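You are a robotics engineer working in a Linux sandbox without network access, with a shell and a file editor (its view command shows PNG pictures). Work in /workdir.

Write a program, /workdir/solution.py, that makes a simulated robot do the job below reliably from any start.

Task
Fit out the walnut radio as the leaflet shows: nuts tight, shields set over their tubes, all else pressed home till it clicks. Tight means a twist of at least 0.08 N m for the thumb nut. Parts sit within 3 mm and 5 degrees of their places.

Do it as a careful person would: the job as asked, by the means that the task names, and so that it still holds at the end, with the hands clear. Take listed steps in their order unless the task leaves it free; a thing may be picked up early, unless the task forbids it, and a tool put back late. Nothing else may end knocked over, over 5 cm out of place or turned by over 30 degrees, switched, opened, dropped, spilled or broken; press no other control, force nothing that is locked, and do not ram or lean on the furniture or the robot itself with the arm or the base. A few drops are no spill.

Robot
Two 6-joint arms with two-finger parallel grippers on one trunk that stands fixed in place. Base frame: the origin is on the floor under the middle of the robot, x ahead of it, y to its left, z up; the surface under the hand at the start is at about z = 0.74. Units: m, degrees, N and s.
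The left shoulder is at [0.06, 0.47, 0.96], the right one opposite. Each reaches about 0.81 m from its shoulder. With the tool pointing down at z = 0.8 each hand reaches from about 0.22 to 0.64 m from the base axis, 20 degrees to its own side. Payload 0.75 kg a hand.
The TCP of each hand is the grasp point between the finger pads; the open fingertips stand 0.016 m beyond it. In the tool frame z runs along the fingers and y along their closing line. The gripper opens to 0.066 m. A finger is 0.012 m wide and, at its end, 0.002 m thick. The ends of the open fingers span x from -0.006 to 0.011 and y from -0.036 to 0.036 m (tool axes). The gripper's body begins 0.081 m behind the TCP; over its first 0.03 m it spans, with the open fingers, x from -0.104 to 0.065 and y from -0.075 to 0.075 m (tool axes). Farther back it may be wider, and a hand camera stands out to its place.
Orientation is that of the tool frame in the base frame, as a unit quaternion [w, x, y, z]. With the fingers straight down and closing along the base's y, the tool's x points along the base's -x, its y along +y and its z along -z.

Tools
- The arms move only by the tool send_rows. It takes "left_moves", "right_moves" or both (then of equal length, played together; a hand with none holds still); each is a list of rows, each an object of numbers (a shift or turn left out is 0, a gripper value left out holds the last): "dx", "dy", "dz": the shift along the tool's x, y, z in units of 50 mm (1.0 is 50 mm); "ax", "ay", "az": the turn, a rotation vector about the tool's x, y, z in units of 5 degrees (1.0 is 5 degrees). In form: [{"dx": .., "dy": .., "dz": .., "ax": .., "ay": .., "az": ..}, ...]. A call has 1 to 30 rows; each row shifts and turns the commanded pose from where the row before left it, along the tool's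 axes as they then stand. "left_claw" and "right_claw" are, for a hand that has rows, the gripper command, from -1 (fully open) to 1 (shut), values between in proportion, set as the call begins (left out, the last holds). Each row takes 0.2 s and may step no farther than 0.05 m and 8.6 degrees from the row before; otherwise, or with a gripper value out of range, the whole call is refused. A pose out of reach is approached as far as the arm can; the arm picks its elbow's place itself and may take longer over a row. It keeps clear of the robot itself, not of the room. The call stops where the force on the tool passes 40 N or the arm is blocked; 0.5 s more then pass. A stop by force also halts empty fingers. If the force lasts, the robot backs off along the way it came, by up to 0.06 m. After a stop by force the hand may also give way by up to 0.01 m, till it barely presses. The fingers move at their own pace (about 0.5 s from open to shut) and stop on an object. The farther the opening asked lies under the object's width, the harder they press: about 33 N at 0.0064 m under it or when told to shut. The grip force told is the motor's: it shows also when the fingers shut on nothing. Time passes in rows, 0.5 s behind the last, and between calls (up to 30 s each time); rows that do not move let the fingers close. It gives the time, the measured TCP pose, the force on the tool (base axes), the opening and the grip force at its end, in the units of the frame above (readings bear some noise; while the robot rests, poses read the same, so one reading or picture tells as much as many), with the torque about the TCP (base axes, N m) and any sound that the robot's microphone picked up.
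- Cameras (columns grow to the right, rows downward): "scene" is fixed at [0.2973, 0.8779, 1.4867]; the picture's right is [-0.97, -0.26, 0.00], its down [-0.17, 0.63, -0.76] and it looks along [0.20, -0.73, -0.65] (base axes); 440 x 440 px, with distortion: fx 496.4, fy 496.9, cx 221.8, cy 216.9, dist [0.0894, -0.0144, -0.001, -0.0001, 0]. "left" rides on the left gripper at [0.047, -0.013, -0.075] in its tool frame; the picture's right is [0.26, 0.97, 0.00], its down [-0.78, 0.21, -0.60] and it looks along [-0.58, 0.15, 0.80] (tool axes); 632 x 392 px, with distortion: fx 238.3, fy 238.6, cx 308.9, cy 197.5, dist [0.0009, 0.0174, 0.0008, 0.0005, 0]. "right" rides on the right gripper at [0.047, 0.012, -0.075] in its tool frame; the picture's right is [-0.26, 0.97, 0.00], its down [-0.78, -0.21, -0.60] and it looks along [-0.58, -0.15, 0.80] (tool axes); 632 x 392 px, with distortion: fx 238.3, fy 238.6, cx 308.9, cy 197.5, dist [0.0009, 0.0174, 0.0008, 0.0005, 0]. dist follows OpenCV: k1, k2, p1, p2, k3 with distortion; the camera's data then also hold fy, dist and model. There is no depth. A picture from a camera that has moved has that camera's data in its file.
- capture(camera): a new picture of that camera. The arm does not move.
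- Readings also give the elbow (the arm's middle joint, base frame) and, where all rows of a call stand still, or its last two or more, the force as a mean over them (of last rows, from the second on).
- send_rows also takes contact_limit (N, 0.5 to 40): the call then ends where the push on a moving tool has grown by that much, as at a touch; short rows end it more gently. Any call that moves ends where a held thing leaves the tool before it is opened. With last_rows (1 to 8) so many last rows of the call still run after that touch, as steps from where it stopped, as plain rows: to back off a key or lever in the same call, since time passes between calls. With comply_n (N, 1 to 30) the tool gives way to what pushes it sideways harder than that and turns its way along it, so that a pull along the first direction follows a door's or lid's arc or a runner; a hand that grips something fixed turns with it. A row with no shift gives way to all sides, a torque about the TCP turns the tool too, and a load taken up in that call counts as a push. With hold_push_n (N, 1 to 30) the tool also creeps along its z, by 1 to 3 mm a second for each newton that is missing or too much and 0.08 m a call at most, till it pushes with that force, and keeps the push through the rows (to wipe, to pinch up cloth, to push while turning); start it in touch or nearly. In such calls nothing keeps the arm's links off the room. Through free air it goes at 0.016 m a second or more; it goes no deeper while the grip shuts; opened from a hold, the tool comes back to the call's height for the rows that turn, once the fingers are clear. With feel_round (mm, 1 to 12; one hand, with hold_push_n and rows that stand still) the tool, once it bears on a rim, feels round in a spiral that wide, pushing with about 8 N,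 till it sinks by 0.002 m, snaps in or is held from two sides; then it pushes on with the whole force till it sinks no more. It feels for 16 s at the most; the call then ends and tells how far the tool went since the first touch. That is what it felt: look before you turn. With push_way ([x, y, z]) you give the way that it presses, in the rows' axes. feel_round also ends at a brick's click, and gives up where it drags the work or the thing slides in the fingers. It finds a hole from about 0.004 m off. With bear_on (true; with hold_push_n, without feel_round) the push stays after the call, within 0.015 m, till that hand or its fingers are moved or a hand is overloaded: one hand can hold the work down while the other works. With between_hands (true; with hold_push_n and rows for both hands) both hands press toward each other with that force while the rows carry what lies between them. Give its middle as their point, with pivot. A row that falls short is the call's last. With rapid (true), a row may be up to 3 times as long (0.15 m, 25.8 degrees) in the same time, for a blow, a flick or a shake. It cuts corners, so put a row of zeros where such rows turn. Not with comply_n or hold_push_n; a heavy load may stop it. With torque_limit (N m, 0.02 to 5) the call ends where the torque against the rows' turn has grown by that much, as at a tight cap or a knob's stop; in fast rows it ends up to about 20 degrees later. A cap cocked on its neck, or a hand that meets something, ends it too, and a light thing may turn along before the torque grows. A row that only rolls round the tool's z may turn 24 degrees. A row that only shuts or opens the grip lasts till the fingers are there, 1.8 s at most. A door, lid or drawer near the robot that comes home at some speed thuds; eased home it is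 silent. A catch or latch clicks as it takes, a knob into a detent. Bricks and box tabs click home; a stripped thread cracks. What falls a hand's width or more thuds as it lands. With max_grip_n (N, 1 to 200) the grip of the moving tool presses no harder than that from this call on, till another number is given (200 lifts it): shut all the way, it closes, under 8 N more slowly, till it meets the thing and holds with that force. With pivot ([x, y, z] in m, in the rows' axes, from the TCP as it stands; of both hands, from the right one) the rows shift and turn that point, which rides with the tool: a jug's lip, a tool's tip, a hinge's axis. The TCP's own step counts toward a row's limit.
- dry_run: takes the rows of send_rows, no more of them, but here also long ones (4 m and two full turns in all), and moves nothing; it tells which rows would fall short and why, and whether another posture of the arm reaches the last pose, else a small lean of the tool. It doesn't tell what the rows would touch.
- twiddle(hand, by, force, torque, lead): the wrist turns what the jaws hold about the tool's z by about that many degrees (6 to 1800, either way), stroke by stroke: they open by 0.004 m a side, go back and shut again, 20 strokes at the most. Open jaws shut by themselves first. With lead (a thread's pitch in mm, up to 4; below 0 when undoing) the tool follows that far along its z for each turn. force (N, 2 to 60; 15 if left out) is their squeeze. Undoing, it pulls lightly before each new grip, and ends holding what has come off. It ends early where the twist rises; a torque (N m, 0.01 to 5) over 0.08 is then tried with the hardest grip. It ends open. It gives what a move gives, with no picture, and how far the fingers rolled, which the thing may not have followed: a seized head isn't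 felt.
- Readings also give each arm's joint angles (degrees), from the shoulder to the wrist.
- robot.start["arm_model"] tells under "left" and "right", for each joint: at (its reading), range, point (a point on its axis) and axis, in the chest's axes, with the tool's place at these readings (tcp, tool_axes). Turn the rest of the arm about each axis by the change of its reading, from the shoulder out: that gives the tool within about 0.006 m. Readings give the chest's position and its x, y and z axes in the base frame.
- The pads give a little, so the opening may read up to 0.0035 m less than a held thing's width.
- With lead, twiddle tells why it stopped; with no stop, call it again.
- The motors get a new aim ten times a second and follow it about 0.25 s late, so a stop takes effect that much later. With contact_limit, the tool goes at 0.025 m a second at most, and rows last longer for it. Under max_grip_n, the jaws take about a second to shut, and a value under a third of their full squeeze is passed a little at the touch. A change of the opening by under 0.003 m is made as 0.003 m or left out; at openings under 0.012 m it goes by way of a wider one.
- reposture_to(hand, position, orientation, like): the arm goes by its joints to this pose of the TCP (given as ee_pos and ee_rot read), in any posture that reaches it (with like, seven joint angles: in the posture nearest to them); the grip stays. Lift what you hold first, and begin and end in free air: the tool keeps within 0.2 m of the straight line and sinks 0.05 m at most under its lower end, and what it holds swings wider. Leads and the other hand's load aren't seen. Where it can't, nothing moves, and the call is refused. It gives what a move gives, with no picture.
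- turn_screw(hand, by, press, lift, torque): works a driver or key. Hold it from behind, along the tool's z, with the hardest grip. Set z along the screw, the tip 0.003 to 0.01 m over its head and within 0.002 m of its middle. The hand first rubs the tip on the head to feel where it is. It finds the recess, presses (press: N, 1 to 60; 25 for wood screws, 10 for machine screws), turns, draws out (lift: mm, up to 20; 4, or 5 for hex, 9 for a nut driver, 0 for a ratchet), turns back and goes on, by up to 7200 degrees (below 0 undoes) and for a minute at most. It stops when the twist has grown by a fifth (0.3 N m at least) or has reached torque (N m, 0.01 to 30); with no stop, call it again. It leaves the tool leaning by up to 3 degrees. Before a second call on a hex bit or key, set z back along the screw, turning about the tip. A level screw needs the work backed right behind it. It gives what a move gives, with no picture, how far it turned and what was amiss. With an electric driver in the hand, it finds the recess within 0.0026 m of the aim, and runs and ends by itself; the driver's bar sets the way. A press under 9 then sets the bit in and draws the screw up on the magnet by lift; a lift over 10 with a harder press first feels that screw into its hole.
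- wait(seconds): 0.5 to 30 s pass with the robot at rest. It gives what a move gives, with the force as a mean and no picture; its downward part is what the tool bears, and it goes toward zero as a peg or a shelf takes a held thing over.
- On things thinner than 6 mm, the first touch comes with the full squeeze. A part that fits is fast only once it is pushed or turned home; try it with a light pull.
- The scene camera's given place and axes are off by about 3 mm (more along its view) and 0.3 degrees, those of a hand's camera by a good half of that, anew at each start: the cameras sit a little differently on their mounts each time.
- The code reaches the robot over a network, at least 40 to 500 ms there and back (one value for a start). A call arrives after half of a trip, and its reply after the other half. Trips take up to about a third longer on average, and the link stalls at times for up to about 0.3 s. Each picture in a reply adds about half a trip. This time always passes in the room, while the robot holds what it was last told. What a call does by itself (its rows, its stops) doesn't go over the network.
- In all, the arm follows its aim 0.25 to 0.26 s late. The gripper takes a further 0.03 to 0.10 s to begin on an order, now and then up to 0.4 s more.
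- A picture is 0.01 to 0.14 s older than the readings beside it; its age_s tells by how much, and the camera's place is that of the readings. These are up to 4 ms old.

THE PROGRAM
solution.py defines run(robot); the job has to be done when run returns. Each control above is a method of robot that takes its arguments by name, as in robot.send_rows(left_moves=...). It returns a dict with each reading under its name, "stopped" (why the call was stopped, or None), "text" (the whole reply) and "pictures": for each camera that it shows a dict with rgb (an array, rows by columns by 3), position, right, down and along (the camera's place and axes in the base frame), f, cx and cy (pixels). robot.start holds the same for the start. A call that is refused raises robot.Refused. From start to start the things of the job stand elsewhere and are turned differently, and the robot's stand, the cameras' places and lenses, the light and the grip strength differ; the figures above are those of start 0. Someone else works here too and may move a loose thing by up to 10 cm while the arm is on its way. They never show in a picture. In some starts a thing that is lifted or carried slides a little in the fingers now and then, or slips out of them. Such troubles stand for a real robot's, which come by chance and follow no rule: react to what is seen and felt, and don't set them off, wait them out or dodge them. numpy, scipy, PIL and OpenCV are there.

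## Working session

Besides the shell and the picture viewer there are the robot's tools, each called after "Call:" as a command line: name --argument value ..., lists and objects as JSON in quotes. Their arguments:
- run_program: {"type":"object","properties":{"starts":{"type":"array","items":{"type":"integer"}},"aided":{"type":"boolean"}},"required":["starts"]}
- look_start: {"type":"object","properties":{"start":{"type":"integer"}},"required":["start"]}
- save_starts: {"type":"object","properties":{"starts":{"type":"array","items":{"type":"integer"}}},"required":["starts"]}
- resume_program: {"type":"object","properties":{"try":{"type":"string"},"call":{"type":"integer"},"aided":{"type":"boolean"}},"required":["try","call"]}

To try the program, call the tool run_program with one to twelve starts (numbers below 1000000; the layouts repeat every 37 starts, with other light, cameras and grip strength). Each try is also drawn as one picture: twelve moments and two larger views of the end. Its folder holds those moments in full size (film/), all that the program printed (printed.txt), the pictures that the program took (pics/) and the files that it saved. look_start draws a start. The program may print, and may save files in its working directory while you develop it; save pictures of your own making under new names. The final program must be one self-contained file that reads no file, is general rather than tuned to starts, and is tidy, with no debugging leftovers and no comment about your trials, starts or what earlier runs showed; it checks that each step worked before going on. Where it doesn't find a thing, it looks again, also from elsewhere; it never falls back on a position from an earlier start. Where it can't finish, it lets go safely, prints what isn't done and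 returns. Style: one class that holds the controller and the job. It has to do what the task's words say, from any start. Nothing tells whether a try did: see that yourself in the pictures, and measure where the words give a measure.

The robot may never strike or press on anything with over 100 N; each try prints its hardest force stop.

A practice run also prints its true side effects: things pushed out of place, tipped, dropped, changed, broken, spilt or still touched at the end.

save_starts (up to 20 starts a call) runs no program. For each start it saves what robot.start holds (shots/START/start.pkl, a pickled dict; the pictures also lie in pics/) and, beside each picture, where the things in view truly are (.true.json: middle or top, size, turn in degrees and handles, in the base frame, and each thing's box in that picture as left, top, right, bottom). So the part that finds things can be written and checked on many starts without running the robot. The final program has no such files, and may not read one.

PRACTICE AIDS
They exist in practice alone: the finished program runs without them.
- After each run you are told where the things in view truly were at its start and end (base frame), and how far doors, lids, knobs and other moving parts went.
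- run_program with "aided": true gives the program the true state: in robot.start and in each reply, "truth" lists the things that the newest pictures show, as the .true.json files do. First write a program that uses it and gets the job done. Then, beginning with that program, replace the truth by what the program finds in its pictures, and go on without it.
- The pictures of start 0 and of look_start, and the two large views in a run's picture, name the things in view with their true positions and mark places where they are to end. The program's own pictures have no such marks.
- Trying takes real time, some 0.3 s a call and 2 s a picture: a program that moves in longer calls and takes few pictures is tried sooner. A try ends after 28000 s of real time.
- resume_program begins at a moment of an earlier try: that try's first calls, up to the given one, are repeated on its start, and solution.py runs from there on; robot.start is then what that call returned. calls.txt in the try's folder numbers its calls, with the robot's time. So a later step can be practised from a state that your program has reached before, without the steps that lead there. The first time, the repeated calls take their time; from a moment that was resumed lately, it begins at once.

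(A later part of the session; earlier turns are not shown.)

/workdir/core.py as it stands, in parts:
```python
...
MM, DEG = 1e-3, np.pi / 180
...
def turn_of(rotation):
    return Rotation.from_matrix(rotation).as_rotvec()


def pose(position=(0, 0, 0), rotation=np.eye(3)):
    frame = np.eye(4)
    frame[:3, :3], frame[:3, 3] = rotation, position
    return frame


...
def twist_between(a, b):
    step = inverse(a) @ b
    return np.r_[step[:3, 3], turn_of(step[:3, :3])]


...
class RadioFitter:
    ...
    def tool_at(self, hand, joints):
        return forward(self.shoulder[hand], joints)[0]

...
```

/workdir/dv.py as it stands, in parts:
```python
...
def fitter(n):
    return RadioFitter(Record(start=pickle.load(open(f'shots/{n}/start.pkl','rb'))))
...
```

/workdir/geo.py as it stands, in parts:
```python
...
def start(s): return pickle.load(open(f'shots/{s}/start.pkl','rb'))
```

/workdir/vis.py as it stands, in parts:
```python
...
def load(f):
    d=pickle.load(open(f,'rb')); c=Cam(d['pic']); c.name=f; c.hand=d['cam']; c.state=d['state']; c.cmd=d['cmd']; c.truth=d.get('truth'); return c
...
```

```bash
cd /workdir; cat src/d_cls.py exp/dbg.py dv.py
```

```text
class Trouble(Exception):
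    """A step that didn't work out."""


class RadioFitter:
    """Controls both arms and does the job."""

    def __init__(self, robot):
        self.robot = robot
        self.state = robot.start
        chest = np.array(self.state["chest position"]).round(3)
        self.shoulder = {h: chest + self.state["arm_model"][h]["point"][1] for h in HANDS}
        self.mount = {h: pose(np.array(at) * MM, turn(np.array(by) * DEG)) for h, (at, by) in CAMERA_MOUNT.items()}
        self.joints = {h: self.read_joints(h) for h in HANDS}
        self.aim = {h: self.tool_at(h, self.joints[h]) for h in HANDS}
        self.play = {h: PLAY.copy() for h in HANDS}
        # One filter holds both arms' errors and, last, the radio's x, y and yaw.
        self.belief = np.zeros(33)
        self.doubt = np.diag(np.r_[ARM_SPREAD, ARM_SPREAD, 0, 0, 0] ** 2)
        self.panel_edges, self.cups = panel_model()
        self.parts = []
        self.sounds = []

    # ------------------------------------------------------------ where the arms are

    def tool_at(self, hand, joints):
        return forward(self.shoulder[hand], joints)[0]

    def read_joints(self, hand):
        w, x, y, z = self.state[hand + "_ee_rot"]
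        tool = pose(self.state[hand + "_ee_pos"], Rotation.from_quat([x, y, z, w]).as_matrix())
        return joints_for(self.shoulder[hand], tool)

    def errors(self, hand, belief=None):
        belief = self.belief if belief is None else belief
        return belief[:15] if hand == "left" else belief[15:30]

    def tool(self, hand, joints=None, belief=None):
        """Where the tool truly is at these joint readings (by default the newest)."""
        errors = self.errors(hand, belief)
        joints = self.joints[hand] if joints is None else joints
        return shifted(self.tool_at(hand, joints + errors[:6]), errors[6:9])

    def lens(self, hand, belief=None):
        """The camera's true pose in the tool frame."""
        return nudged(self.mount[hand], self.errors(hand, belief)[9:])

    def readings_for(self, hand, tool):
        errors = self.errors(hand)
        return joints_for(self.shoulder[hand], shifted(tool, -errors[6:9])) - errors[:6]

    def reaches(self, hand, tool):
        joints = self.readings_for(hand, tool)
        return (joints > JOINT_LOW).all() and (joints < JOINT_HIGH).all()

    def bearing(self, hand, point):
        x, y = (point[:2] - self.shoulder[hand][:2])
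        return np.arctan2(y, x)

    def opening(self, hand):
        return self.state[hand + "_gripper_width"]

    def radio(self, belief=None):
        x, y, yaw = (self.belief if belief is None else belief)[30:]
        return pose((x, y, PANEL), about_z(yaw))

    # ------------------------------------------------------------ moving

    def note(self, reply):
        self.state = reply
        self.joints = {h: self.read_joints(h) for h in HANDS}
        self.sounds.append(reply.get("heard", ""))

    def anchor(self, hand):
        """Gives the arm its commanded pose outright, as rows can only step on from the last one."""
        x, y, z, w = Rotation.from_matrix(self.aim[hand][:3, :3]).as_quat().tolist()
        self.note(self.robot.reposture_to(hand=hand, position=self.aim[hand][:3, 3].tolist(), orientation=[w, x, y, z]))

    def command(self, hand, aims, pace=1.0, **options):
        """Sends the commanded pose through these poses; returns why a call stopped, if one did."""
        rows, last = [], self.aim[hand]
        for aim in aims:
            twist = twist_between(last, aim)
            count = int(max(np.linalg.norm(twist[:3]) / 0.04, np.linalg.norm(twist[3:]) / (7 * DEG)) / pace) + 1
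            for k in range(count):
                row = np.r_[twist[:3] @ turn(twist[3:] * k / count) / 0.05, twist[3:] / (5 * DEG)] / count
                rows.append(dict(zip(("dx", "dy", "dz", "ax", "ay", "az"), row.tolist())))
            last = aim
        for first in range(0, len(rows), 30):
            self.note(self.robot.send_rows(**{hand + "_moves": rows[first:first + 30]}, **options))
            if self.state["stopped"]:
                self.aim[hand] = self.tool_at(hand, self.joints[hand])
                return self.state["stopped"]
        self.aim[hand] = last
        return None

    def follow(self, hand, way, pace=1.0, **options):
        """Moves through these joint readings, each command leading by the play of its joints."""
        before = last = self.joints[hand]
        play = self.play[hand]
        lead = np.clip(joints_for(self.shoulder[hand], self.aim[hand]) - before, play[0], play[1])
        aims, side = [], np.zeros(6)
        for joints in way:
            moving = np.abs(joints - last) > 0.015 * DEG
            side = np.where(moving, np.sign(joints - last), side)
            lead = np.where(moving, np.where(side > 0, play[1], play[0]), lead)
            aims.append(self.tool_at(hand, joints + lead))
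            last = joints
        stopped = self.command(hand, aims, pace, **options)
        return stopped, side, before

    def learn_play(self, hand, goal, side):
        """After a free move, takes what each joint fell short by for play."""
        short = np.clip(goal - self.joints[hand], -1 * DEG, 1 * DEG)
        play = self.play[hand]
        play[0] += np.where(side < 0, short, 0)
        play[1] += np.where(side > 0, short, 0)
        np.clip(play, PLAY - 1.2 * DEG, PLAY + 1.2 * DEG, out=play)

    def go(self, hand, tool, pace=1.0, straight=True, **options):
        """A free move of the true tool pose, in a straight line or by the joints."""
        here = self.tool(hand)
        twist = twist_between(here, tool)
        count = int(max(np.linalg.norm(twist[:3]) / 0.03, np.linalg.norm(twist[3:]) / (6 * DEG)) / pace) + 1
        goal = self.readings_for(hand, tool)
        shares = np.arange(1, count + 1) / count
        if straight:
            way = [self.readings_for(hand, nudged(here, twist * share)) for share in shares]
        else:
            way = [self.joints[hand] + (goal - self.joints[hand]) * share for share in shares]
        stopped, side, _ = self.follow(hand, way, **options)
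        if not stopped:
            self.learn_play(hand, goal, side)
        return stopped

    def grip(self, hand, opening, rows=3, **options):
        claw = float(np.clip(1 - 2 * opening / FULL_OPENING, -1, 1))
        self.note(self.robot.send_rows(**{hand + "_moves": [{"dz": 0.0}] * rows, hand + "_claw": claw}, **options))

    # ------------------------------------------------------------ looking

    def look(self, hand):
        """A new picture from a hand's camera. It also gives the finest reading of that arm."""
        shot = self.robot.capture(camera=hand)["pictures"][hand]
        view = self.view_of(hand, shot, self.opening(hand))
        self.joints[hand] = view.joints
        return view

    def view_of(self, hand, shot, opening):
        axes = Rotation.from_matrix(np.array([shot["right"], shot["down"], shot["along"]]).T).as_matrix()
        tool = pose(shot["position"], axes) @ inverse(self.mount[hand])
        view = Record(hand=hand, joints=joints_for(self.shoulder[hand], tool),
                      image=cv2.GaussianBlur(shot["rgb"].astype(np.float32), (0, 0), 0.6),
                      focal=np.array([shot["f"], shot["fy"]]), centre=np.array([shot["cx"], shot["cy"]]),
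                      dist=np.array(shot["dist"]), fingers=np.zeros(shot["rgb"].shape[:2], np.uint8))
        for piece in FINGER:
            for side in (1, -1):
                corners = (piece + (0, opening / 2, 0)) * (1, side, 1)
                paint_hull(view, view.fingers, carry(inverse(self.lens(hand)), corners), 8)
        return view

    def camera(self, view, belief=None):
        return self.tool(view.hand, view.joints, belief) @ self.lens(view.hand, belief)

    def cover(self, view, but=None):
        """The pixels taken up by the fingers and by the known parts."""
        return view.fingers.copy()

    def panel_outline(self, eye):
        return self.panel_edges[~behind_cups(self.panel_edges[:, :3], eye, self.cups)]

    def calibrate(self, view, reaches=(5, 3, 2), start=None):
        """Fits the panel in a picture and lets the filter learn from it. Returns the fit, or None."""
        def panel(belief):
            return inverse(self.camera(view, belief)) @ self.radio(belief)

        prior = panel(self.belief)
        slopes = np.array([twist_between(prior, panel(self.belief + step)) for step in np.eye(33) * 1e-5]).T / 1e-5
        jitter = np.array([twist_between(prior, pose(s[:3], turn(s[3:])) @ prior) for s in np.diag(VIEW_SPREAD)])
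        spread = slopes @ self.doubt @ slopes.T + jitter.T @ jitter
        fit = fit_edges(view, prior, spread, self.panel_outline, self.cover(view), reaches, start)
        fit.good = fit.share > 0.5 and fit.count > 80
        if fit.good:
            gain = self.doubt @ slopes.T @ np.linalg.inv(spread)
            self.belief = self.belief + gain @ twist_between(prior, fit.frame)
            self.doubt = self.doubt - gain @ (spread - fit.spread) @ gain.T
        return fit

    def spot_radio(self, view):
        """Searches a picture for the panel's pattern; returns its x, y and yaw."""
        pitch = 2
        x, y = np.mgrid[150:951:pitch, -500:601:pitch]
        points = carry(inverse(self.camera(view)), np.stack([x * MM, y * MM, np.full(x.shape, PANEL)], -1))
        seen = in_sight(view, points, view.fingers).astype(np.float32)
        top = blotches(sample(view.image, pixels(view, points)), seen)
        best = -np.inf, None
        for yaw in np.arange(-30, 31, 2.5) * DEG:
            pattern = panel_pattern(yaw, pitch)
            match = cv2.matchTemplate(top, blotches(pattern, np.ones(pattern.shape[:2], np.float32)), cv2.TM_CCORR)
            row, column = np.add(np.unravel_index(match.argmax(), match.shape), np.array(pattern.shape[:2]) // 2)
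            if match.max() > best[0]:
                best = match.max(), np.array([x[row, column] * MM, y[row, column] * MM, yaw])
        return best[1]

    def acquire(self, view, forget):
        """Finds the panel anywhere in a picture; with forget, the radio's old place counts for nothing."""
        kept = self.belief.copy(), self.doubt.copy()
        place = self.spot_radio(view)
        if forget:
            self.belief[30:] = place
            self.doubt[30:], self.doubt[:, 30:] = 0, 0
            self.doubt[30:, 30:] = np.diag([0.03, 0.03, 10 * DEG]) ** 2
        start = inverse(self.camera(view)) @ pose((place[0], place[1], PANEL), about_z(place[2]))
        fit = self.calibrate(view, (12, 10, 8, 6, 4, 3, 2), start)
        if not fit.good:
            self.belief, self.doubt = kept
        return fit


import pickle, time
np.set_printoptions(precision=2, suppress=True, linewidth=200)
class Dbg(RadioFitter):
    def __init__(s, robot):
        s.things = {}; s.n = 0; s.log = []
        super().__init__(robot); s.see(robot.start)
    def see(s, r):
        t = r.get('truth') or []
        if isinstance(t, dict): t = t.get('things', sum([v if isinstance(v, list) else v.get('things', []) for v in t.values()], []))
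        s.latest = t
        for x in t: s.things[(x['name'], tuple(np.round(x['centre'], 2)))] = x
    def named(s, name): return [x for x in s.things.values() if x['name'] == name]
    def look(s, hand):
        r = s.robot.capture(camera=hand); shot = r['pictures'][hand]; s.see(r)
        view = s.view_of(hand, shot, s.opening(hand)); s.joints[hand] = view.joints
        s.n += 1; view.n = s.n
        pickle.dump(dict(hand=hand, shot=shot, opening=s.opening(hand), belief=s.belief, doubt=s.doubt, truth=s.latest, parts=s.parts), open('v%03d.pkl' % s.n, 'wb'))
        return view
    def learn_play(s, hand, goal, side):
        s.log.append(dict(hand=hand, q=s.joints[hand], goal=goal, side=side, lag=joints_for(s.shoulder[hand], s.aim[hand]) - s.joints[hand]))
        super().learn_play(hand, goal, side)
    def at(s, hand, p, tilt, dyaw=0, roll=0):
        p = np.array(p, float)
        return pose(p, attitude(s.bearing(hand, p) + dyaw * DEG, tilt * DEG) @ about_z(roll * DEG))
    def park(s, hand):
        s.go(hand, s.at(hand, (0.33, 0.45 if hand == 'left' else -0.45, 1.05), 10), straight=False)
    def setup(s):
        for h in HANDS: s.anchor(h); s.park(h)
        for h in HANDS:
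            m = 1 if h == 'left' else -1
            s.go(h, s.at(h, (0.40, 0.14 * m, 1.02), 0, 25 * m), straight=False)
            r = s.acquire(s.look(h), h == 'left'); print(h, 'acq', r.good, r.share, r.count)
            c = s.radio()[:3, 3]
            for d, tilt, dyaw, roll in (((-.02, .03, .16), 25, 0, 0), ((-.04, -.0, .15), 20, 45, 0), ((-.0, .1, .15), 10, -25, 0), ((-.08, .06, .11), 20, 10, 0), ((-.05, .05, .18), 25, 10, 30)):
                T = s.at(h, c + np.array(d) * (1, m, 1), tilt, dyaw * m, roll * m)
                if not s.reaches(h, T): print('no reach', d); continue
                s.go(h, T, straight=False); r = s.calibrate(s.look(h), (10, 8, 5, 3, 2)); print(h, r.good, round(r.share, 2), r.count)
            s.park(h)
        print(s.belief[:6] / DEG, s.belief[15:21] / DEG, s.belief[30:] * 1e3)
    def dump(s):
        pickle.dump(dict(log=s.log, belief=s.belief, things=s.things), open('log.pkl', 'wb'))

SH = dict(
 nut=[[9.4,0,1],[9.4,14,1],[2.6,14,1]],
 knob=[[13,0,1],[13,21.2,0],[11.2,22.8,0],[8.8,24,0]],
 dial=[[27,0,1],[27,1.5,0],[14.5,9,0],[14.5,21,0],[12.4,23,0],[9,24,0]],
 coil=[[15.7,0,1],[15.7,17.9,0],[16.7,17.9,1],[16.7,54.5,1],[15.7,54.5,0],[15.7,57.3,0],[17.5,57.3,1],[17.5,60.9,0],[16.5,62,0],[12.2,62,1]],
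 shield=[[23.8,0,1],[23.8,95.8,1],[20.9,100,1],[6.8,100,1]],
 tube=[[14.5,0,1],[14.5,30,1],[13,30,0],[14.5,38,0],[17.3,50,0],[18.8,62,0],[18.2,72,0],[15.5,80,0],[9.3,85,0],[3,90,0]],
 driver=[[23.8,0,1],[23.8,25,0],[22.4,26,0],[13.8,26,0],[13.8,45.4,0],[13.2,46,0],[9.3,46,1]])
SHAPES = {k: make_shape(v) for k, v in SH.items()}
GRIP = dict(nut=9.5, knob=14, dial=18, coil=42, shield=78, tube=60, driver=37)
RIM = dict(nut=20, knob=14, dial=14, coil=11, shield=90, tube=15.3, driver=9.1)
PAD = np.array([2.5, 0, 10]) * MM
class Ex(Dbg):
    def ft(s, h): return 'F%s w%.1f g%.0f' % (np.round(s.state[h + '_ft_force']).astype(int), s.opening(h) * 1e3, s.state[h + '_finger_force'])
    def note(s, r):
        super().note(r)
        extra = [l for l in r['text'].split('\n') if not l.startswith(('t:', 'left_', 'right_', 'chest', 'stops so far')) and 'joints allow' not in l]
        if extra: print('   >>', ' | '.join(extra)[:300])
    def fit_part(s, v, kind, T, sp, reaches):
        r = fit_edges(v, inverse(s.camera(v)) @ T, np.diag(sp) ** 2, lambda e: outline_of(SHAPES[kind], e), v.fingers, reaches)
        return s.camera(v) @ r.frame, r
    def cover(s, view, but=None):
        c = view.fingers.copy()
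        for kind, T in s.parts + ([(s.kind, s.tool(view.hand, view.joints) @ s.held)] if getattr(s, 'held', None) is not None else []):
            paint_hull(view, c, carry(inverse(s.camera(view)) @ T, SHAPES[kind].rims[::3, :3]), 3)
        return c
    def high(s, h, z=.97):
        T = s.tool(h)
        if T[2, 3] < z - .01: s.go(h, shifted(T, (0, 0, z - T[2, 3])))
    def pick(s, h, kind, p, tilt, dyaw=0, force=None, clear=.97):
        p = np.array(p); R = attitude(s.bearing(h, p) + dyaw * DEG, tilt * DEG); s.kind = kind; s.held = None
        g = lambda p: pose(p + (0, 0, GRIP[kind] * MM) - R @ PAD, R)
        w = min(.066, 2 * {'dial': .0145, 'driver': .0138}.get(kind, SHAPES[kind].radius) + .016)
        s.grip(h, .066, 1); s.go(h, shifted(g(p), (0, 0, clear - g(p)[2, 3])), straight=False)
        s.go(h, shifted(g(p), (0, 0, SHAPES[kind].height - GRIP[kind] * MM + .025)))
        T, r = s.fit_part(s.look(h), kind, pose(p), [5 * MM, 5 * MM, .7 * MM, 1e-4, 1e-4, 1e-4], (14, 10, 6, 4, 2)); print(kind, 'seen', (T[:3, 3] - p) * 1e3, round(r.share, 2), s.n); p = T[:3, 3]
        s.grip(h, w, 1)
        s.go(h, shifted(g(p), (0, 0, .008)), .5); s.go(h, g(p), .3); print('  at grip', (s.tool(h) - g(p))[:3, 3] * 1e3)
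        s.grip(h, 0, 4, **({'max_grip_n': force} if force else {})); print('  ', s.ft(h))
        v = s.look(h); tl = s.tool(h)
        held = inverse(tl) @ T; y = carry(held, (0, 0, GRIP[kind] * MM))[1]; T = shifted(T, -y * tl[:3, 1])
        T, r = s.fit_part(v, kind, T, [2 * MM, 2 * MM, .7 * MM, 1.5 * DEG, 1.5 * DEG, 1e-4], (8, 5, 3, 2)); s.held = inverse(tl) @ T
        print('  closed', s.n, round(r.share, 2), s.hd())
        s.go(h, shifted(tl, (0, 0, .04)), .4); s.inhand(h, s.look(h)); s.high(h, clear)
    def hd(s): return 'grip %s base %s axis %s' % (carry(s.held, (0, 0, GRIP[s.kind] * MM)) * 1e3, s.held[:3, 3] * 1e3, np.degrees([np.arctan2(s.held[0, 2], -s.held[2, 2]), s.held[1, 2]]))
    def inhand(s, h, v):
        T, r = s.fit_part(v, s.kind, s.tool(h) @ s.held, [1 * MM, 1 * MM, .7 * MM, 1.5 * DEG, 1.5 * DEG, 1e-4], (5, 3, 2)); s.held = inverse(s.tool(h)) @ T
        print('  inhand', s.n, round(r.share, 2), r.count, s.hd(), np.sqrt(np.diag(r.spread))[:5] * [1e3, 1e3, 1e3, 57, 57])
    def goal(s, R, at, z):
        a = R @ s.held[:3, 2]; R = turn(np.cross(a, UP)) @ R
        return pose(carry(s.radio(), np.array([*at, z]) * MM) - R @ s.held[:3, 3], R)
    def off(s, h, at):
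        P = inverse(s.radio()) @ s.tool(h) @ s.held
        return np.r_[P[:3, 3] * 1e3 - (*at, 0), np.degrees(P[:2, 2])]
    def hover(s, h, at, tilt, dyaw=0):
        p = carry(s.radio(), np.array([*at, 0]) * MM); R = s.R = attitude(s.bearing(h, p) + dyaw * DEG, tilt * DEG); rim = RIM[s.kind]
        G = s.goal(R, at, rim + 25); print('  reach', s.reaches(h, s.goal(R, at, 0)), s.readings_for(h, s.goal(R, at, 0)) / DEG)
        s.go(h, shifted(G, (0, 0, max(0, s.tool(h)[2, 3] - G[2, 3]))), straight=False)
        for z in (25, 14, 8, 5, 3, 3, 3):
            s.go(h, s.goal(R, at, rim + z), .5); v = s.look(h); r = s.calibrate(v)
            if z in (25, 8): s.inhand(h, v)
            print('  z', z, s.off(h, at), 'radio', r.good, round(r.share, 2), r.count, s.ft(h))
    def press(s, h, at):
        rim = RIM[s.kind]; n0 = len(s.sounds)
        for z in list(np.linspace(rim, 0, 5)):
            s.follow(h, [s.readings_for(h, s.goal(s.R, at, z))]); print('  d', round(z), s.off(h, at), s.ft(h))
        if s.kind == 'shield': return
        for k in range(9):
            st = s.command(h, [shifted(s.aim[h], (0, 0, -.008))]); print('  p', k, s.off(h, at), s.ft(h), (joints_for(s.shoulder[h], s.aim[h]) - s.joints[h]) / DEG)
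            if st or 'click' in s.state['text']: break
        s.inhand(h, s.look(h))
    def release(s, h):
        s.follow(h, [s.joints[h] + 0.0]); s.grip(h, s.opening(h) + .012); T = s.tool(h) @ s.held; s.held = None
        s.go(h, shifted(s.tool(h), (0, 0, SHAPES[s.kind].height - GRIP[s.kind] * MM + .03)), .5); s.grip(h, .066)
        v = s.look(h); T, r = s.fit_part(v, s.kind, T, [2 * MM, 2 * MM, 3 * MM, 2 * DEG, 2 * DEG, 1e-4], (8, 5, 3, 2)); s.parts = s.parts + [(s.kind, T)]
        P = inverse(s.radio()) @ T; print('  after', s.n, round(r.share, 2), P[:3, 3] * 1e3, np.degrees(P[:2, 2])); s.high(h)
from core import *
import pickle,glob,json,time
np.set_printoptions(precision=4,suppress=True,linewidth=200)
def fitter(n):
    return RadioFitter(Record(start=pickle.load(open(f'shots/{n}/start.pkl','rb'))))
def show(view,sets,s=2,gamma=.7,crop=None):
    im=cv2.resize(((np.clip(view.image,0,255)/255.)**gamma*255).astype('uint8'),None,fx=s,fy=s,interpolation=cv2.INTER_CUBIC)
    for uv,col in sets:
        for u in uv:
            if np.abs(u).max()<2000: cv2.circle(im,tuple(np.round(((u+.5)*s-.5)*16).astype(int)),12,col,-1,cv2.LINE_AA,4)
    if crop is not None:
        c,r=crop; im=cv2.getRectSubPix(im,(int(2*r*s),int(2*r*s)),(float(c[0]*s),float(c[1]*s)))
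    return np.ascontiguousarray(im[::-1,::-1,::-1])
def sheet(ims,cols,name='v/a.png'):
    h=max(i.shape[0] for i in ims); w=max(i.shape[1] for i in ims); M=np.zeros((h*((len(ims)+cols-1)//cols),w*cols,3),'uint8')
    for k,i in enumerate(ims): M[k//cols*h:k//cols*h+i.shape[0],k%cols*w:k%cols*w+i.shape[1]]=i
    cv2.imwrite(name,M)
def loadv(run,k,f=None,final=False):
    n=int(run.split('start')[-1]); d=pickle.load(open(f'runs/{run}/v{k:03d}.pkl','rb'))
    f=f or fitter(n if n<20 else 0); f.belief=pickle.load(open(f'runs/{run}/log.pkl','rb'))['belief'] if final else d['belief']; f.doubt=d['doubt']; f.parts=d.get('parts',[])
    v=f.view_of(d['hand'],d['shot'],d['opening']); v.truth=d['truth']; v.k=k; v.opening=d['opening']; return f,v
def ortho(f,v,z,x=(.25,.85),y=(-.55,.65),res=.001):
    X,Y=np.meshgrid(np.arange(x[1],x[0],-res),np.arange(y[1],y[0],-res),indexing='ij')
    P=carry(inverse(f.camera(v)),np.stack([X,Y,0*X+z],-1)); im=sample(v.image,pixels(v,P)); im[~in_sight(v,P,v.fingers)]*=.3
    im=np.ascontiguousarray(np.clip(im,0,255).astype('uint8')[...,::-1])
    for a in np.arange(np.ceil(x[0]*10)/10,x[1],.1): r=int((x[1]-a)/res); cv2.line(im,(0,r),(9999,r),(255,200,0),1); cv2.putText(im,'%.1f'%a,(2,r-2),0,.4,(255,255,0))
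    for a in np.arange(np.ceil(y[0]*10)/10,y[1],.1): r=int((y[1]-a)/res); cv2.line(im,(r,0),(r,9999),(255,200,0),1); cv2.putText(im,'%.1f'%a,(r+2,12),0,.4,(255,255,0))
    return im
def plot(series,name='v/a.png',W=640,H=400,cols=3):
    ims=[]
    for title,sets in series:
        im=np.full((H,W,3),255,'uint8'); A=np.vstack([np.c_[s[0],s[1]] for s in sets]); lo,hi=A.min(0),A.max(0)+1e-9
        tr=lambda P:np.round(np.c_[45+(P[:,0]-lo[0])/(hi[0]-lo[0])*(W-55),H-25-(P[:,1]-lo[1])/(hi[1]-lo[1])*(H-45)]).astype(int)
        for k in range(6):
            v=lo+(hi-lo)*k/5; p=tr(v[None])[0]; cv2.line(im,(p[0],20),(p[0],H-25),(220,)*3); cv2.line(im,(45,p[1]),(W-10,p[1]),(220,)*3)
            cv2.putText(im,'%.3g'%v[0],(p[0]-15,H-8),0,.4,(0,0,0)); cv2.putText(im,'%.3g'%v[1],(2,p[1]+4),0,.4,(0,0,0))
        for s,c in zip(sets,[(200,0,0),(0,0,200),(0,150,0),(0,150,200),(150,0,150),(0,0,0)]*3):
            P=tr(np.c_[s[0],s[1]])
            if len(s)>2: cv2.polylines(im,[P.astype('int32')],False,c,1,cv2.LINE_AA)
            for p in P: cv2.circle(im,tuple(map(int,p)),2,c,-1)
        cv2.putText(im,title,(50,14),0,.5,(0,0,0)); ims.append(im)
    sheet(ims,cols,name)
```

```bash
cd /workdir; cat exp/e3.py exp/e4.py exp/e5.py; ls runs; ls runs/010_start1 | head -20; python3 -c "
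import pickle
s=pickle.load(open('shots/1/start.pkl','rb'))
print(s.keys()); print(s['text'][:3000])
print(s['arm_model'])
"
```

```text
def run(robot):
    s = Ex(robot); s.setup(); h = 'left'
    s.pick(h, 'tube', (.479, .3176, .746), 25); s.hover(h, TUBE_SOCKETS[1], 25); s.press(h, TUBE_SOCKETS[1]); s.release(h)
    s.pick(h, 'shield', (.647, .325, .74), 25, clear=1.01); s.hover(h, TUBE_SOCKETS[1], 25); s.press(h, TUBE_SOCKETS[1]); s.release(h)
    s.pick(h, 'coil', (.4424, .406, .74), 20); s.hover(h, COIL_CUPS['green'], 20); s.press(h, COIL_CUPS['green']); s.release(h)
    s.park(h); h = 'right'
    s.pick(h, 'knob', (.446, -.1715, .74), 20); s.hover(h, KNOB_SHAFTS[1], 20); s.press(h, KNOB_SHAFTS[1]); s.release(h)
    s.pick(h, 'driver', (.6006, -.179, .74), 30); s.hover(h, DRIVER_CUP, 30); s.press(h, DRIVER_CUP); s.release(h)
    s.dump()
def run(robot):
    s = Ex(robot); L = []
    for h in HANDS: s.anchor(h); s.park(h)
    def cap(h):
        shot = robot.capture(camera=h)['pictures'][h]; s.joints[h] = s.view_of(h, shot, 0).joints
    def rec(h, tag):
        r = s.read_joints(h); cap(h)
        L.append(dict(h=h, tag=tag, t=s.state['t'], c=joints_for(s.shoulder[h], s.aim[h]), q=s.joints[h], r=r, F=np.r_[s.state[h + '_ft_force'], s.state[h + '_wrist_torque']]))
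    def jq(h, *qs): return s.command(h, [s.tool_at(h, q) for q in qs])
    band = np.array([.2, 1.1, .5, .25, .3, .2]) * DEG; bias = np.array([0, -.7, -.2, 0, -.2, 0]) * DEG
    for k, (h, p, tilt) in enumerate((('left', (.58, .1, .93), 35), ('right', (.5, -.12, .88), 20), ('right', (.42, -.3, .88), 10))):
        T = s.at(h, p, tilt); s.go(h, shifted(T, (0, 0, .08)), straight=False); q0 = s.readings_for(h, T) + bias
        jq(h, q0 - band * 2.5)
        for u in list(np.linspace(-2.5, 2.5, 13)) + list(np.linspace(2.5, -2.5, 13)):
            jq(h, q0 + u * band); rec(h, 'loop%d' % k)
        rng = np.random.default_rng(k)
        for i in range(8):
            d = rng.normal(0, .15 * DEG, 6)
            jq(h, *[q0 + d + band * a * (-1) ** j for j, a in enumerate(np.linspace(2.4, 0, 15)) for _ in range(2)]); rec(h, 'dith%d' % k)
        s.park(h)
    h = 'right'; s.grip(h, 0)
    for k, (p, tilt) in enumerate((((.68, -.45, .76), 40),)):
        T = s.at(h, p, tilt); s.go(h, shifted(T, (0, 0, .15)), straight=False); s.go(h, shifted(T, (0, 0, .02))); s.go(h, shifted(T, (0, 0, -.012)), .3); rec(h, 'push')
        _, o, a = forward(s.shoulder[h], s.joints[h]); Jv = np.cross(a, s.tool(h)[:3, 3] + .016 * s.tool(h)[:3, 2] - o); K = np.array([400, 430, 270, 110, 110, 100]); q0 = joints_for(s.shoulder[h], s.aim[h])
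        for f in ((0, 0, 5), (0, 0, 10), (0, 0, 15), (0, 0, 20), (0, 0, 25), (4, 0, 25), (8, 0, 25), (0, 0, 25), (-4, 0, 25), (-8, 0, 25), (0, 0, 25), (0, 4, 25), (0, 8, 25), (0, 0, 25), (0, -4, 25), (0, -8, 25), (0, 0, 25), (0, 0, 30), (0, 0, 20), (0, 0, 10), (0, 0, 0)):
            st = jq(h, q0 - Jv @ f / K); rec(h, 'push'); print(f, s.ft(h), (L[-1]['c'] - L[-1]['q']) / DEG, s.tool(h)[:3, 3] * 1e3)
            if st: break
        s.high(h)
    pickle.dump(L, open('sys.pkl', 'wb'))
def run(robot):
    s = Ex(robot); L = []
    for h in HANDS: s.anchor(h); s.park(h)
    def rec(h, tag):
        r = s.read_joints(h); shot = robot.capture(camera=h)['pictures'][h]; s.joints[h] = s.view_of(h, shot, 0).joints
        L.append(dict(h=h, tag=tag, t=s.state['t'], c=joints_for(s.shoulder[h], s.aim[h]), q=s.joints[h], r=r, j=s.state[h + '_joint angles']))
    def jq(h, *qs): return s.command(h, [s.tool_at(h, q) for q in qs])
    h = 'right'; T = s.at(h, (.5, -.12, .88), 20); s.go(h, shifted(T, (0, 0, .08)), straight=False); q0 = s.readings_for(h, T)
    jq(h, q0 - 2 * DEG)
    for u in np.arange(40): jq(h, q0 + u * .02 * DEG); rec(h, 'fine')
    jq(h, q0 - 2 * DEG)
    for u in np.arange(40): jq(h, q0 + np.array([u * .02, 0, 0, 0, 0, 0]) * DEG); rec(h, 'waist')
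    jq(h, q0 - 2 * DEG)
    for u in np.arange(25): s.aim[h] = s.tool_at(h, q0 + u * .02 * DEG); s.anchor(h); rec(h, 'repo')
    pickle.dump(L, open('sys.pkl', 'wb'))
002_start1
003_start0
004_start0
005_start1
006_start2
006_start3
007_start3
008_start1
009_start1
010_start1
011_start1
011_start2
012_start1
calls.txt
film
film.png
log.pkl
pics
printed.txt
solution.py
v001.pkl
v002.pkl
v003.pkl
v004.pkl
v005.pkl
v006.pkl
v007.pkl
v008.pkl
v009.pkl
v010.pkl
v011.pkl
v012.pkl
v013.pkl
dict_keys(['stopped', 'text', 't', 'left_ee_pos', 'left_ee_rot', 'left_ft_force', 'left_wrist_torque', 'left_gripper_width', 'left_finger_force', 'left_joint angles', 'left_elbow', 'right_ee_pos', 'right_ee_rot', 'right_ft_force', 'right_wrist_torque', 'right_gripper_width', 'right_finger_force', 'right_joint angles', 'right_elbow', 'chest position', 'chest axes', 'pictures', 'arm_model'])
t: 0.0
left_ee_pos: [0.3489, 0.6862, 0.9729]
left_ee_rot: [-0.011, -0.001, 1.0, -0.009]
left_ft_force: [0.9, -0.2, -0.3]
left_wrist_torque: [0.0, 0.02, 0.02]
left_gripper_width: 0.066
left_finger_force: 0.1
left_joint angles: [-36.8, 3.7, 0.0, 102.4, 0.0, 75.7, -36.7]
left_elbow: [0.1233, 0.517, 1.2559]
right_ee_pos: [0.3153, -0.1589, 1.0984]
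right_ee_rot: [-0.005, -0.003, 1.0, -0.005]
right_ft_force: [-1.0, -0.3, -0.2]
right_wrist_torque: [0.04, 0.03, -0.03]
right_gripper_width: 0.066
right_finger_force: 0.0
right_joint angles: [50.6, 9.9, 0.0, 70.0, 0.1, 101.0, 50.3]
right_elbow: [0.1299, -0.3851, 1.2451]
chest position: [-0.0, 0.0001, 0.9598]
chest axes: [[1.0, 0.0004, 0.0], [-0.0004, 1.0, 0.0], [0.0, 0.0, 1.0]]
{'left': {'at': [-36.77, 3.68, 0.0, 102.38, -0.01, 75.66, -36.71], 'range': [[-175.0, 175.0], [-104.0, 70.0], [0.0, 0.0], [2.0, 178.0], [-175.0, 175.0], [-105.0, 126.0], [-175.0, 175.0]], 'point': [[0.06, 0.47, -0.048], [0.06, 0.47, 0.0], [0.06, 0.47, 0.0], [0.123, 0.5171, 0.2956], [0.277, 0.6321, 0.2402], [0.354, 0.6896, 0.2126], [0.3514, 0.6878, 0.1079]], 'axis': [[0.0, 0.0, -1.0], [-0.5985, 0.8011, 0.0], [0.0, 0.0, 0.0], [-0.5985, 0.8011, 0.0], [-0.7698, -0.5752, 0.2766], [-0.5985, 0.8011, 0.0001], [0.0242, 0.0179, 0.9995]], 'slides': [False, False, False, False, False, False, False], 'tcp': [0.3492, 0.6861, 0.0129], 'tool_axes': [[-0.9997, -0.0015, 0.0234], [-0.0019, 0.9998, -0.0178], [-0.0234, -0.0179, -0.9996]]}, 'right': {'at': [50.57, 9.86, 0.0, 70.02, 0.09, 101.0, 50.28], 'range': [[-175.0, 175.0], [-104.0, 70.0], [0.0, 0.0], [2.0, 178.0], [-175.0, 175.0], [-105.0, 126.0], [-175.0, 175.0]], 'point': [[0.06, -0.47, -0.0481], [0.06, -0.47, 0.0], [0.06, -0.47, 0.0], [0.1299, -0.385, 0.2854], [0.2549, -0.2329, 0.3205], [0.3175, -0.1569, 0.3381], [0.3163, -0.158, 0.2334]], 'axis': [[0.0, 0.0, 1.0], [-0.7724, 0.6351, 0.0], [0.0, 0.0, 0.0], [-0.7724, 0.6351, 0.0], [0.6252, 0.7604, 0.1757], [-0.7726, 0.6349, 0.0015], [-0.0109, -0.0108, -0.9999]], 'slides': [False, False, False, False, False, False, False], 'tcp': [0.3154, -0.1591, 0.1384], 'tool_axes': [[-0.9999, -0.0045, 0.0101], [-0.0046, 0.9999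, -0.0108], [-0.0101, -0.0108, -0.9999]]}}
```

View /workdir/start0/pics/000_scene.png

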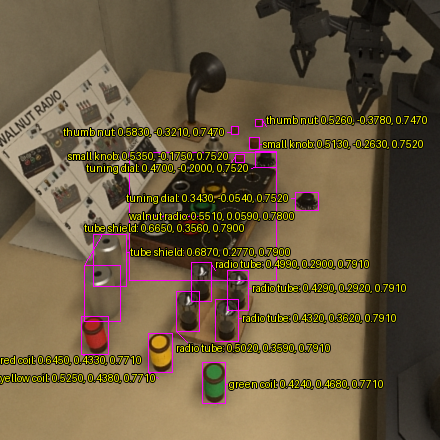

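```bash
cd /workdir; tail -n 22 runs/011_start1/printed.txt | cut -c1-170; cat > t5.py <<'E'
from dv import *
L=pickle.load(open('runs/012_start1/sys.pkl','rb')); f=fitter(1)
for tag in ('fine','waist'):
    R=[l for l in L if l['tag']==tag]; print(tag,R[0]['c']/DEG)
    T0=f.tool_at('right',R[0]['c']); Q0=f.tool_at('right',R[0]['q'])
    for l in R[:26]:
        T=f.tool_at('right',l['c']); Q=f.tool_at('right',l['q'])
        print(np.round((T[:3,3])*1e3,1), np.round(turn_of(T[:3,:3]@T0[:3,:3].T)/DEG,2), np.round((Q[:3,3]-Q0[:3,3])*1e3,1), np.round((l['q']-R[0]['q'])/DEG,2))
E
python3 t5.py
```

```text
   >> stopped in row 4 (right hand): the force on the tool passed its limit at 40 N (the readings are from after the stop); the commanded pose is now the measured one
(0, 0, 5) F[6 0 3] w0.0 g0 [-0.07  0.42  0.24 -1.58  0.62  1.52] [ 681.93 -450.22  758.88]
(0, 0, 10) F[6 0 4] w0.0 g0 [-0.1   0.85  0.62 -0.72  0.95  0.67] [ 681.81 -450.21  758.84]
(0, 0, 15) F[8 0 9] w0.0 g0 [-0.09  1.32  1.05 -1.49  0.94  1.16] [ 681.25 -450.02  758.77]
(0, 0, 20) F[12  0 11] w0.0 g0 [-0.11  1.74  1.4  -0.98  1.37  0.59] [ 681.14 -450.05  758.59]
(0, 0, 25) F[15  0 12] w0.0 g0 [-0.01  2.23  1.64 -2.94  1.85  2.64] [ 680.78 -450.14  758.71]
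(4, 0, 25) F[13  0 14] w0.0 g0 [-0.14  2.35  1.98 -0.22  1.92 -0.25] [ 680.33 -450.01  758.42]
(8, 0, 25) F[16  0 15] w0.0 g0 [-0.13  2.62  2.19 -0.35  1.82  0.11] [ 679.08 -450.02  758.48]
(0, 0, 25) F[11  0 16] w0.0 g0 [-0.18  2.39  1.43  0.1   1.5  -0.55] [ 679.16 -449.92  758.39]
(-4, 0, 25) F[ 5  1 15] w0.0 g0 [-0.05  2.32  1.11 -2.66  1.07  2.53] [ 679.   -450.    758.58]
(-8, 0, 25) F[ 0  0 16] w0.0 g0 [-0.04  2.2   0.77 -3.02  0.88  2.86] [ 679.14 -450.09  758.62]
(0, 0, 25) F[ 8  0 17] w0.0 g0 [-0.09  2.41  1.35 -1.22  1.62  1.05] [ 679.03 -450.26  758.37]
(0, 4, 25) F[ 9  1 17] w0.0 g0 [-0.51  2.41  1.35 -0.45  1.66 -0.06] [ 678.98 -450.07  758.24]
(0, 8, 25) F[ 8  2 15] w0.0 g0 [-0.85  2.43  1.33 -0.48  1.7  -0.02] [ 678.89 -450.24  758.25]
(0, 0, 25) F[ 8  0 14] w0.0 g0 [-0.2   2.42  1.31  0.62  1.64 -1.01] [ 678.88 -449.94  758.28]
(0, -4, 25) F[10 -1 14] w0.0 g0 [ 0.23  2.45  1.35 -0.79  1.41  0.68] [ 678.77 -449.97  758.5 ]
(0, -8, 25) F[10  0 13] w0.0 g0 [ 0.54  2.45  1.34  0.28  1.36 -0.51] [ 678.72 -449.96  758.46]
(0, 0, 25) F[ 6  0 15] w0.0 g0 [-0.04  2.4   1.46 -2.52  1.38  2.65] [ 679.02 -450.13  758.37]
(0, 0, 30) F[11  1 18] w0.0 g0 [-0.15  2.89  1.69 -0.4   1.83  0.05] [ 678.53 -449.98  758.36]
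(0, 0, 20) F[ 5  1 13] w0.0 g0 [-0.16  2.06  0.92 -0.23  1.06 -0.11] [ 678.52 -450.    758.44]
(0, 0, 10) F[-2  0  9] w0.0 g0 [-0.15  1.21  0.23 -0.68  0.25  0.56] [ 678.76 -449.84  758.64]
(0, 0, 0) F[-5  0  2] w0.0 g0 [-0.13  0.39 -0.57 -0.46 -0.38  0.35] [ 679.  -450.2  759. ]
fine [38.5007 33.2637 78.2461  0.     48.4902  0.    ]
[ 500. -120.  880.] [0. 0. 0.] [0. 0. 0.] [0. 0. 0. 0. 0. 0.]
[ 499.7 -119.9  879.7] [-0.02  0.06 -0.01] [-1.7 -1.2 -2.3] [ 0.01 -0.01  0.4   0.01  0.01  0.01]
[ 499.4 -119.9  879.3] [-0.03  0.13 -0.01] [-2.  -1.5 -2.9] [ 0.    0.    0.47  0.02 -0.01 -0.01]
[ 499.1 -119.8  879. ] [-0.05  0.19 -0.02] [-2.2 -1.8 -3.5] [-0.01  0.04  0.5   0.02  0.03 -0.04]
[ 498.8 -119.7  878.6] [-0.07  0.25 -0.02] [-2.4 -2.1 -4.1] [-0.02  0.07  0.56  0.02  0.05 -0.04]
[ 498.5 -119.6  878.3] [-0.09  0.31 -0.03] [-2.7 -2.3 -4.6] [-0.01  0.11  0.58  0.02  0.09 -0.03]
[ 498.1 -119.6  878. ] [-0.11  0.38 -0.04] [-4.1 -2.5 -5.3] [-0.09  0.1   0.66  0.57  0.35 -0.39]
[ 497.8 -119.5  877.6] [-0.12  0.44 -0.04] [-4.3 -2.6 -5.7] [-0.09  0.12  0.69  0.58  0.36 -0.39]
[ 497.5 -119.4  877.3] [-0.14  0.5  -0.05] [-4.3 -2.8 -5.9] [-0.1   0.14  0.69  0.59  0.37 -0.4 ]
[ 497.2 -119.4  876.9] [-0.16  0.56 -0.06] [-4.6 -2.9 -6.6] [-0.1   0.18  0.75  0.58  0.35 -0.4 ]
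[ 496.9 -119.3  876.6] [-0.18  0.63 -0.06] [-4.7 -3.  -7.1] [-0.1   0.2   0.79  0.59  0.33 -0.4 ]
[ 496.6 -119.2  876.3] [-0.19  0.69 -0.07] [-4.5 -2.7 -7.2] [-0.09  0.21  0.82  0.6   0.18 -0.4 ]
[ 496.3 -119.2  875.9] [-0.21  0.75 -0.07] [-4.7 -3.  -8.1] [-0.09  0.23  0.96  0.58  0.04 -0.36]
[ 496.  -119.1  875.6] [-0.23  0.82 -0.08] [-5.7 -3.9 -8.8] [-0.1   0.24  1.01  0.58  0.36 -0.39]
[ 495.7 -119.   875.2] [-0.25  0.88 -0.09] [-5.7 -3.9 -9.1] [-0.1   0.27  1.    0.58  0.37 -0.4 ]
[ 495.3 -119.   874.9] [-0.27  0.94 -0.09] [-5.9 -4.  -9.3] [-0.09  0.29  1.01  0.57  0.38 -0.39]
[ 495.  -118.9  874.6] [-0.28  1.   -0.1 ] [-6.  -4.1 -9.5] [-0.1   0.28  1.04  0.58  0.38 -0.39]
[ 494.7 -118.8  874.2] [-0.3   1.07 -0.11] [-6.  -4.1 -9.8] [-0.1   0.32  1.04  0.57  0.38 -0.39]
[ 494.4 -118.8  873.9] [-0.32  1.13 -0.11] [ -6.1  -4.2 -10. ] [-0.09  0.32  1.08  0.56  0.36 -0.4 ]
[ 494.1 -118.7  873.6] [-0.34  1.19 -0.12] [ -6.3  -4.2 -10.4] [-0.09  0.35  1.1   0.56  0.35 -0.39]
[ 493.8 -118.6  873.2] [-0.36  1.25 -0.13] [ -6.5  -4.4 -11.9] [-0.09  0.43  1.27  0.56  0.13 -0.41]
[ 493.5 -118.6  872.9] [-0.38  1.32 -0.13] [ -7.7  -4.2 -12.9] [-0.05  0.41  1.5   0.79  0.   -0.31]
[ 493.1 -118.5  872.5] [-0.39  1.38 -0.14] [ -7.8  -4.3 -13.2] [-0.05  0.42  1.52  0.77  0.01 -0.32]
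[ 492.8 -118.4  872.2] [-0.41  1.44 -0.14] [ -8.   -4.3 -13.5] [-0.04  0.44  1.54  0.77  0.   -0.31]
[ 492.5 -118.4  871.9] [-0.43  1.5  -0.15] [ -8.5  -4.1 -13.5] [ 0.03  0.42  1.57  0.69  0.05 -0.13]
[ 492.2 -118.3  871.5] [-0.45  1.56 -0.16] [-10.   -5.6 -14.4] [ 0.    0.43  1.6   0.71  0.63 -0.17]
waist [38.5007 33.2637 78.2461  0.     48.4902  0.    ]
[ 500. -120.  880.] [0. 0. 0.] [0. 0. 0.] [0. 0. 0. 0. 0. 0.]
[ 499.9 -119.8  880. ] [-0.    0.    0.02] [-0.1 -0.3 -0.7] [-0.02  0.08 -0.03 -0.    0.09 -0.02]
[ 499.8 -119.7  880. ] [-0.    0.    0.04] [-0.5 -0.4 -1.3] [-0.01  0.1   0.03  0.01  0.11 -0.01]
[ 499.6 -119.5  880. ] [ 0.   -0.    0.06] [-0.7 -0.7 -2. ] [-0.01  0.13  0.09  0.02  0.1  -0.01]
[ 499.5 -119.4  880. ] [-0.    0.    0.08] [-1.  -1.  -2.6] [-0.02  0.16  0.16  0.03  0.1  -0.  ]
[ 499.4 -119.2  880. ] [-0.   0.   0.1] [-1.2 -1.1 -3.1] [-0.02  0.2   0.17  0.03  0.12  0.01]
[ 499.3 -119.1  880. ] [-0.   -0.    0.12] [-1.3 -1.4 -3.5] [-0.03  0.21  0.21  0.04  0.13 -0.  ]
[ 499.1 -118.9  880. ] [-0.   -0.    0.14] [-1.7 -1.3 -3.8] [-0.    0.2   0.28  0.04  0.11  0.08]
[ 499.  -118.8  880. ] [ 0.   -0.    0.16] [-1.9 -1.4 -4.2] [-0.01  0.22  0.31  0.05  0.12  0.07]
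[ 498.9 -118.6  880. ] [ 0.   -0.    0.18] [-1.9 -1.6 -4.6] [-0.01  0.27  0.29  0.04  0.16  0.07]
[ 498.8 -118.5  880. ] [ 0.  -0.   0.2] [-2.2 -1.7 -5. ] [-0.01  0.27  0.35  0.04  0.16  0.07]
[ 498.7 -118.3  880. ] [-0.   -0.    0.22] [-2.3 -1.9 -5.2] [-0.01  0.28  0.37  0.04  0.17  0.07]
[ 498.5 -118.2  880. ] [ 0.   -0.    0.24] [-3.6 -0.4 -5.5] [-0.01  0.31  0.39  0.76  0.15 -0.79]
[ 498.4 -118.   880. ] [-0.   -0.    0.26] [-3.6 -0.5 -5.7] [-0.02  0.32  0.4   0.77  0.17 -0.79]
[ 498.3 -117.9  880. ] [-0.   -0.    0.28] [-3.7 -0.5 -5.9] [-0.01  0.33  0.41  0.77  0.17 -0.78]
[ 498.2 -117.7  880. ] [ 0.  -0.   0.3] [-3.8 -0.7 -6.1] [-0.01  0.33  0.45  0.77  0.16 -0.78]
[ 498.  -117.5  880. ] [ 0.   -0.    0.32] [-4.1 -0.9 -6.2] [-0.02  0.29  0.53  0.77  0.15 -0.77]
[ 497.9 -117.4  880. ] [-0.   -0.    0.34] [-4.1 -0.9 -6.3] [-0.02  0.31  0.52  0.78  0.17 -0.77]
[ 497.8 -117.2  880. ] [-0.   -0.    0.36] [-4.1 -1.  -6.4] [-0.03  0.31  0.53  0.79  0.16 -0.78]
[ 497.7 -117.1  880. ] [-0.   -0.    0.38] [-4.1 -0.9 -6.4] [-0.02  0.32  0.51  0.78  0.18 -0.76]
[ 497.5 -116.9  880. ] [-0.   0.   0.4] [-4.1 -0.9 -6.5] [-0.02  0.34  0.51  0.79  0.17 -0.77]
[ 497.4 -116.8  880. ] [ 0.   -0.    0.42] [-4.1 -0.9 -6.5] [-0.02  0.34  0.51  0.79  0.18 -0.77]
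[ 497.3 -116.6  880. ] [ 0.   -0.    0.44] [-4.1 -0.9 -6.6] [-0.02  0.35  0.48  0.79  0.2  -0.72]
[ 497.2 -116.5  880. ] [-0.    0.    0.46] [-4.1 -0.7 -6.6] [-0.01  0.36  0.46  0.79  0.21 -0.72]
[ 497.1 -116.3  880. ] [ 0.   -0.    0.48] [-4.2 -0.7 -6.7] [ 0.01  0.37  0.46  0.78  0.21 -0.68]
[ 496.9 -116.2  880. ] [ 0.  -0.   0.5] [-4.3 -0.8 -7.1] [ 0.01  0.39  0.51  0.75  0.18 -0.67]
```

```bash
cd /workdir; cat > t5.py <<'E'
from dv import *
f=fitter(1)
L=pickle.load(open('runs/012_start1/sys.pkl','rb'))+[l for r in ('011_start1','011_start2') for l in pickle.load(open(f'runs/{r}/sys.pkl','rb')) if l['tag'][:4]=='dith']
def hyp(T,k,st):
    R=Rotation.from_matrix(T[:3,:3]); rd=lambda x:np.round(x/st)*st
    if k=='quat': R=Rotation.from_quat(rd(R.as_quat()))
    elif k=='mat':
        U,_,V=np.linalg.svd(rd(R.as_matrix())); R=Rotation.from_matrix(U@V)
    elif k=='vec': R=Rotation.from_rotvec(rd(R.as_rotvec()))
    else: R=Rotation.from_euler(k,rd(R.as_euler(k)))
    return pose(T[:3,3],R.as_matrix())
obs=np.array([twist_between(f.tool_at(l['h'],l['c']),f.tool_at(l['h'],l['q'])) for l in L]); tags=np.array([l['tag']+l['h']+str(i>=105)+str(i>=129) for i,l in enumerate(L)])
def dm(a):
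    a=a.copy()
    for t in set(tags): a[tags==t]-=a[tags==t].mean(0)
    return a
o=dm(obs); print('sd',o.std(0)*[1e3,1e3,1e3,57,57,57])
res=[]
for k in ('quat','mat','vec','xyz','ZYX','XYZ','ZYZ'):
    for st in (.002,.004,.005,.01,.02,DEG,.5*DEG):
        p=dm(np.array([twist_between(f.tool_at(l['h'],l['c']),hyp(f.tool_at(l['h'],l['c']),k,st)) for l in L]))
        res.append((np.corrcoef(p[:,[3,5]].ravel(),o[:,[3,5]].ravel())[0,1],k,st))
print(sorted(res)[::-1][:4])
for tag in ('fine','waist','repo'):
    m=[i for i,l in enumerate(L) if l['tag']==tag]
    print(tag); print(np.round(obs[m][::2].T*np.array([1e3,1e3,1e3,57,57,57])[:,None],1))
E
python3 t5.py
```

```text
sd [1.4034 1.0284 1.151  0.1353 0.2294 0.1275]
[(np.float64(0.25357158334705127), 'mat', 0.008726646259971648), (np.float64(0.2239653933326687), 'XYZ', 0.004), (np.float64(0.21847437087721977), 'mat', 0.004), (np.float64(0.17923368714390972), 'ZYZ', 0.017453292519943295)]
fine
[[-0.5  2.2  2.7  4.   3.9  4.1  3.8  4.8  4.6  4.3  4.7  5.4  5.3  6.7  5.9  5.   4.9  4.7  5.8  4.8]
 [ 2.2  1.8  1.1  1.3  0.7  0.2 -0.2 -0.8 -1.3 -1.8 -2.3 -1.8 -1.8 -2.4 -2.7 -2.4 -1.3 -1.6 -2.1 -2.4]
 [ 3.9  5.3  5.7  5.8  5.8  6.2  6.7  6.6  6.4  6.4  7.5  7.9  7.6  7.3  6.9  7.2  7.3  7.4  7.7  7.5]
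 [ 0.1  0.1  0.2 -0.2 -0.1 -0.1 -0.  -0.   0.   0.1  0.1  0.   0.1  0.1  0.2  0.2 -0.1 -0.   0.   0.1]
 [ 0.1  0.5  0.6  0.9  0.8  0.8  0.6  0.9  0.9  0.8  0.7  0.7  0.7  1.2  1.1  0.9  0.8  0.7  1.   0.8]
 [-0.1 -0.1 -0.2 -0.1 -0.1 -0.2 -0.2 -0.2 -0.2 -0.3 -0.3 -0.2 -0.1 -0.2 -0.2 -0.2 -0.  -0.1 -0.1 -0.2]]
waist
[[ 0.4  1.5  2.6  3.4  4.1  4.7  5.2  5.5  6.   6.2  6.2  6.2  6.2  6.6  6.5  6.7  7.   7.2  7.2  7.3]
 [-0.2 -0.6 -1.1 -1.6 -1.7 -2.1 -0.6 -1.  -1.5 -1.9 -2.3 -2.6 -2.8 -1.9 -2.1 -2.4 -2.8 -3.1 -3.3 -3.5]
 [ 5.4  6.4  7.4  8.   8.5  9.1  9.5  9.8  9.9 10.1 10.2 10.3 10.4 10.6 10.8 10.8 11.3 11.4 11.3 11.4]
 [ 0.2  0.3  0.3  0.3  0.3  0.3 -0.2 -0.2 -0.2 -0.2 -0.2 -0.2 -0.2 -0.2 -0.2 -0.2 -0.1 -0.1 -0.1 -0.1]
 [ 0.1  0.4  0.5  0.7  0.8  0.9  1.   1.   1.1  1.1  1.1  1.2  1.2  1.2  1.2  1.2  1.3  1.3  1.3  1.3]
 [-0.4 -0.3 -0.3 -0.2 -0.1 -0.1 -0.4 -0.4 -0.3 -0.3 -0.2 -0.1 -0.1 -0.  -0.   0.   0.1  0.1  0.1 -0. ]]
repo
[[ 1.6  2.1  3.1  3.9  4.3  5.8  5.3  4.8  4.8  4.6  4.9  4.6  4.4]
 [ 0.7  0.2  0.4 -0.1 -0.6 -1.2 -1.6 -1.6 -1.  -1.5 -1.6 -1.7 -1.7]
 [ 4.8  5.1  5.6  5.9  6.1  6.   5.9  6.2  6.3  6.2  6.   5.9  6.2]
 [ 0.1  0.1 -0.1 -0.  -0.   0.1  0.1  0.2 -0.1 -0.1 -0.   0.   0.1]
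 [ 0.3  0.4  0.5  0.7  0.7  1.   0.9  0.9  0.8  0.7  1.   0.9  0.9]
 [-0.5 -0.4 -0.2 -0.1 -0.1 -0.1 -0.1 -0.1  0.1  0.   0.1  0.  -0. ]]
```

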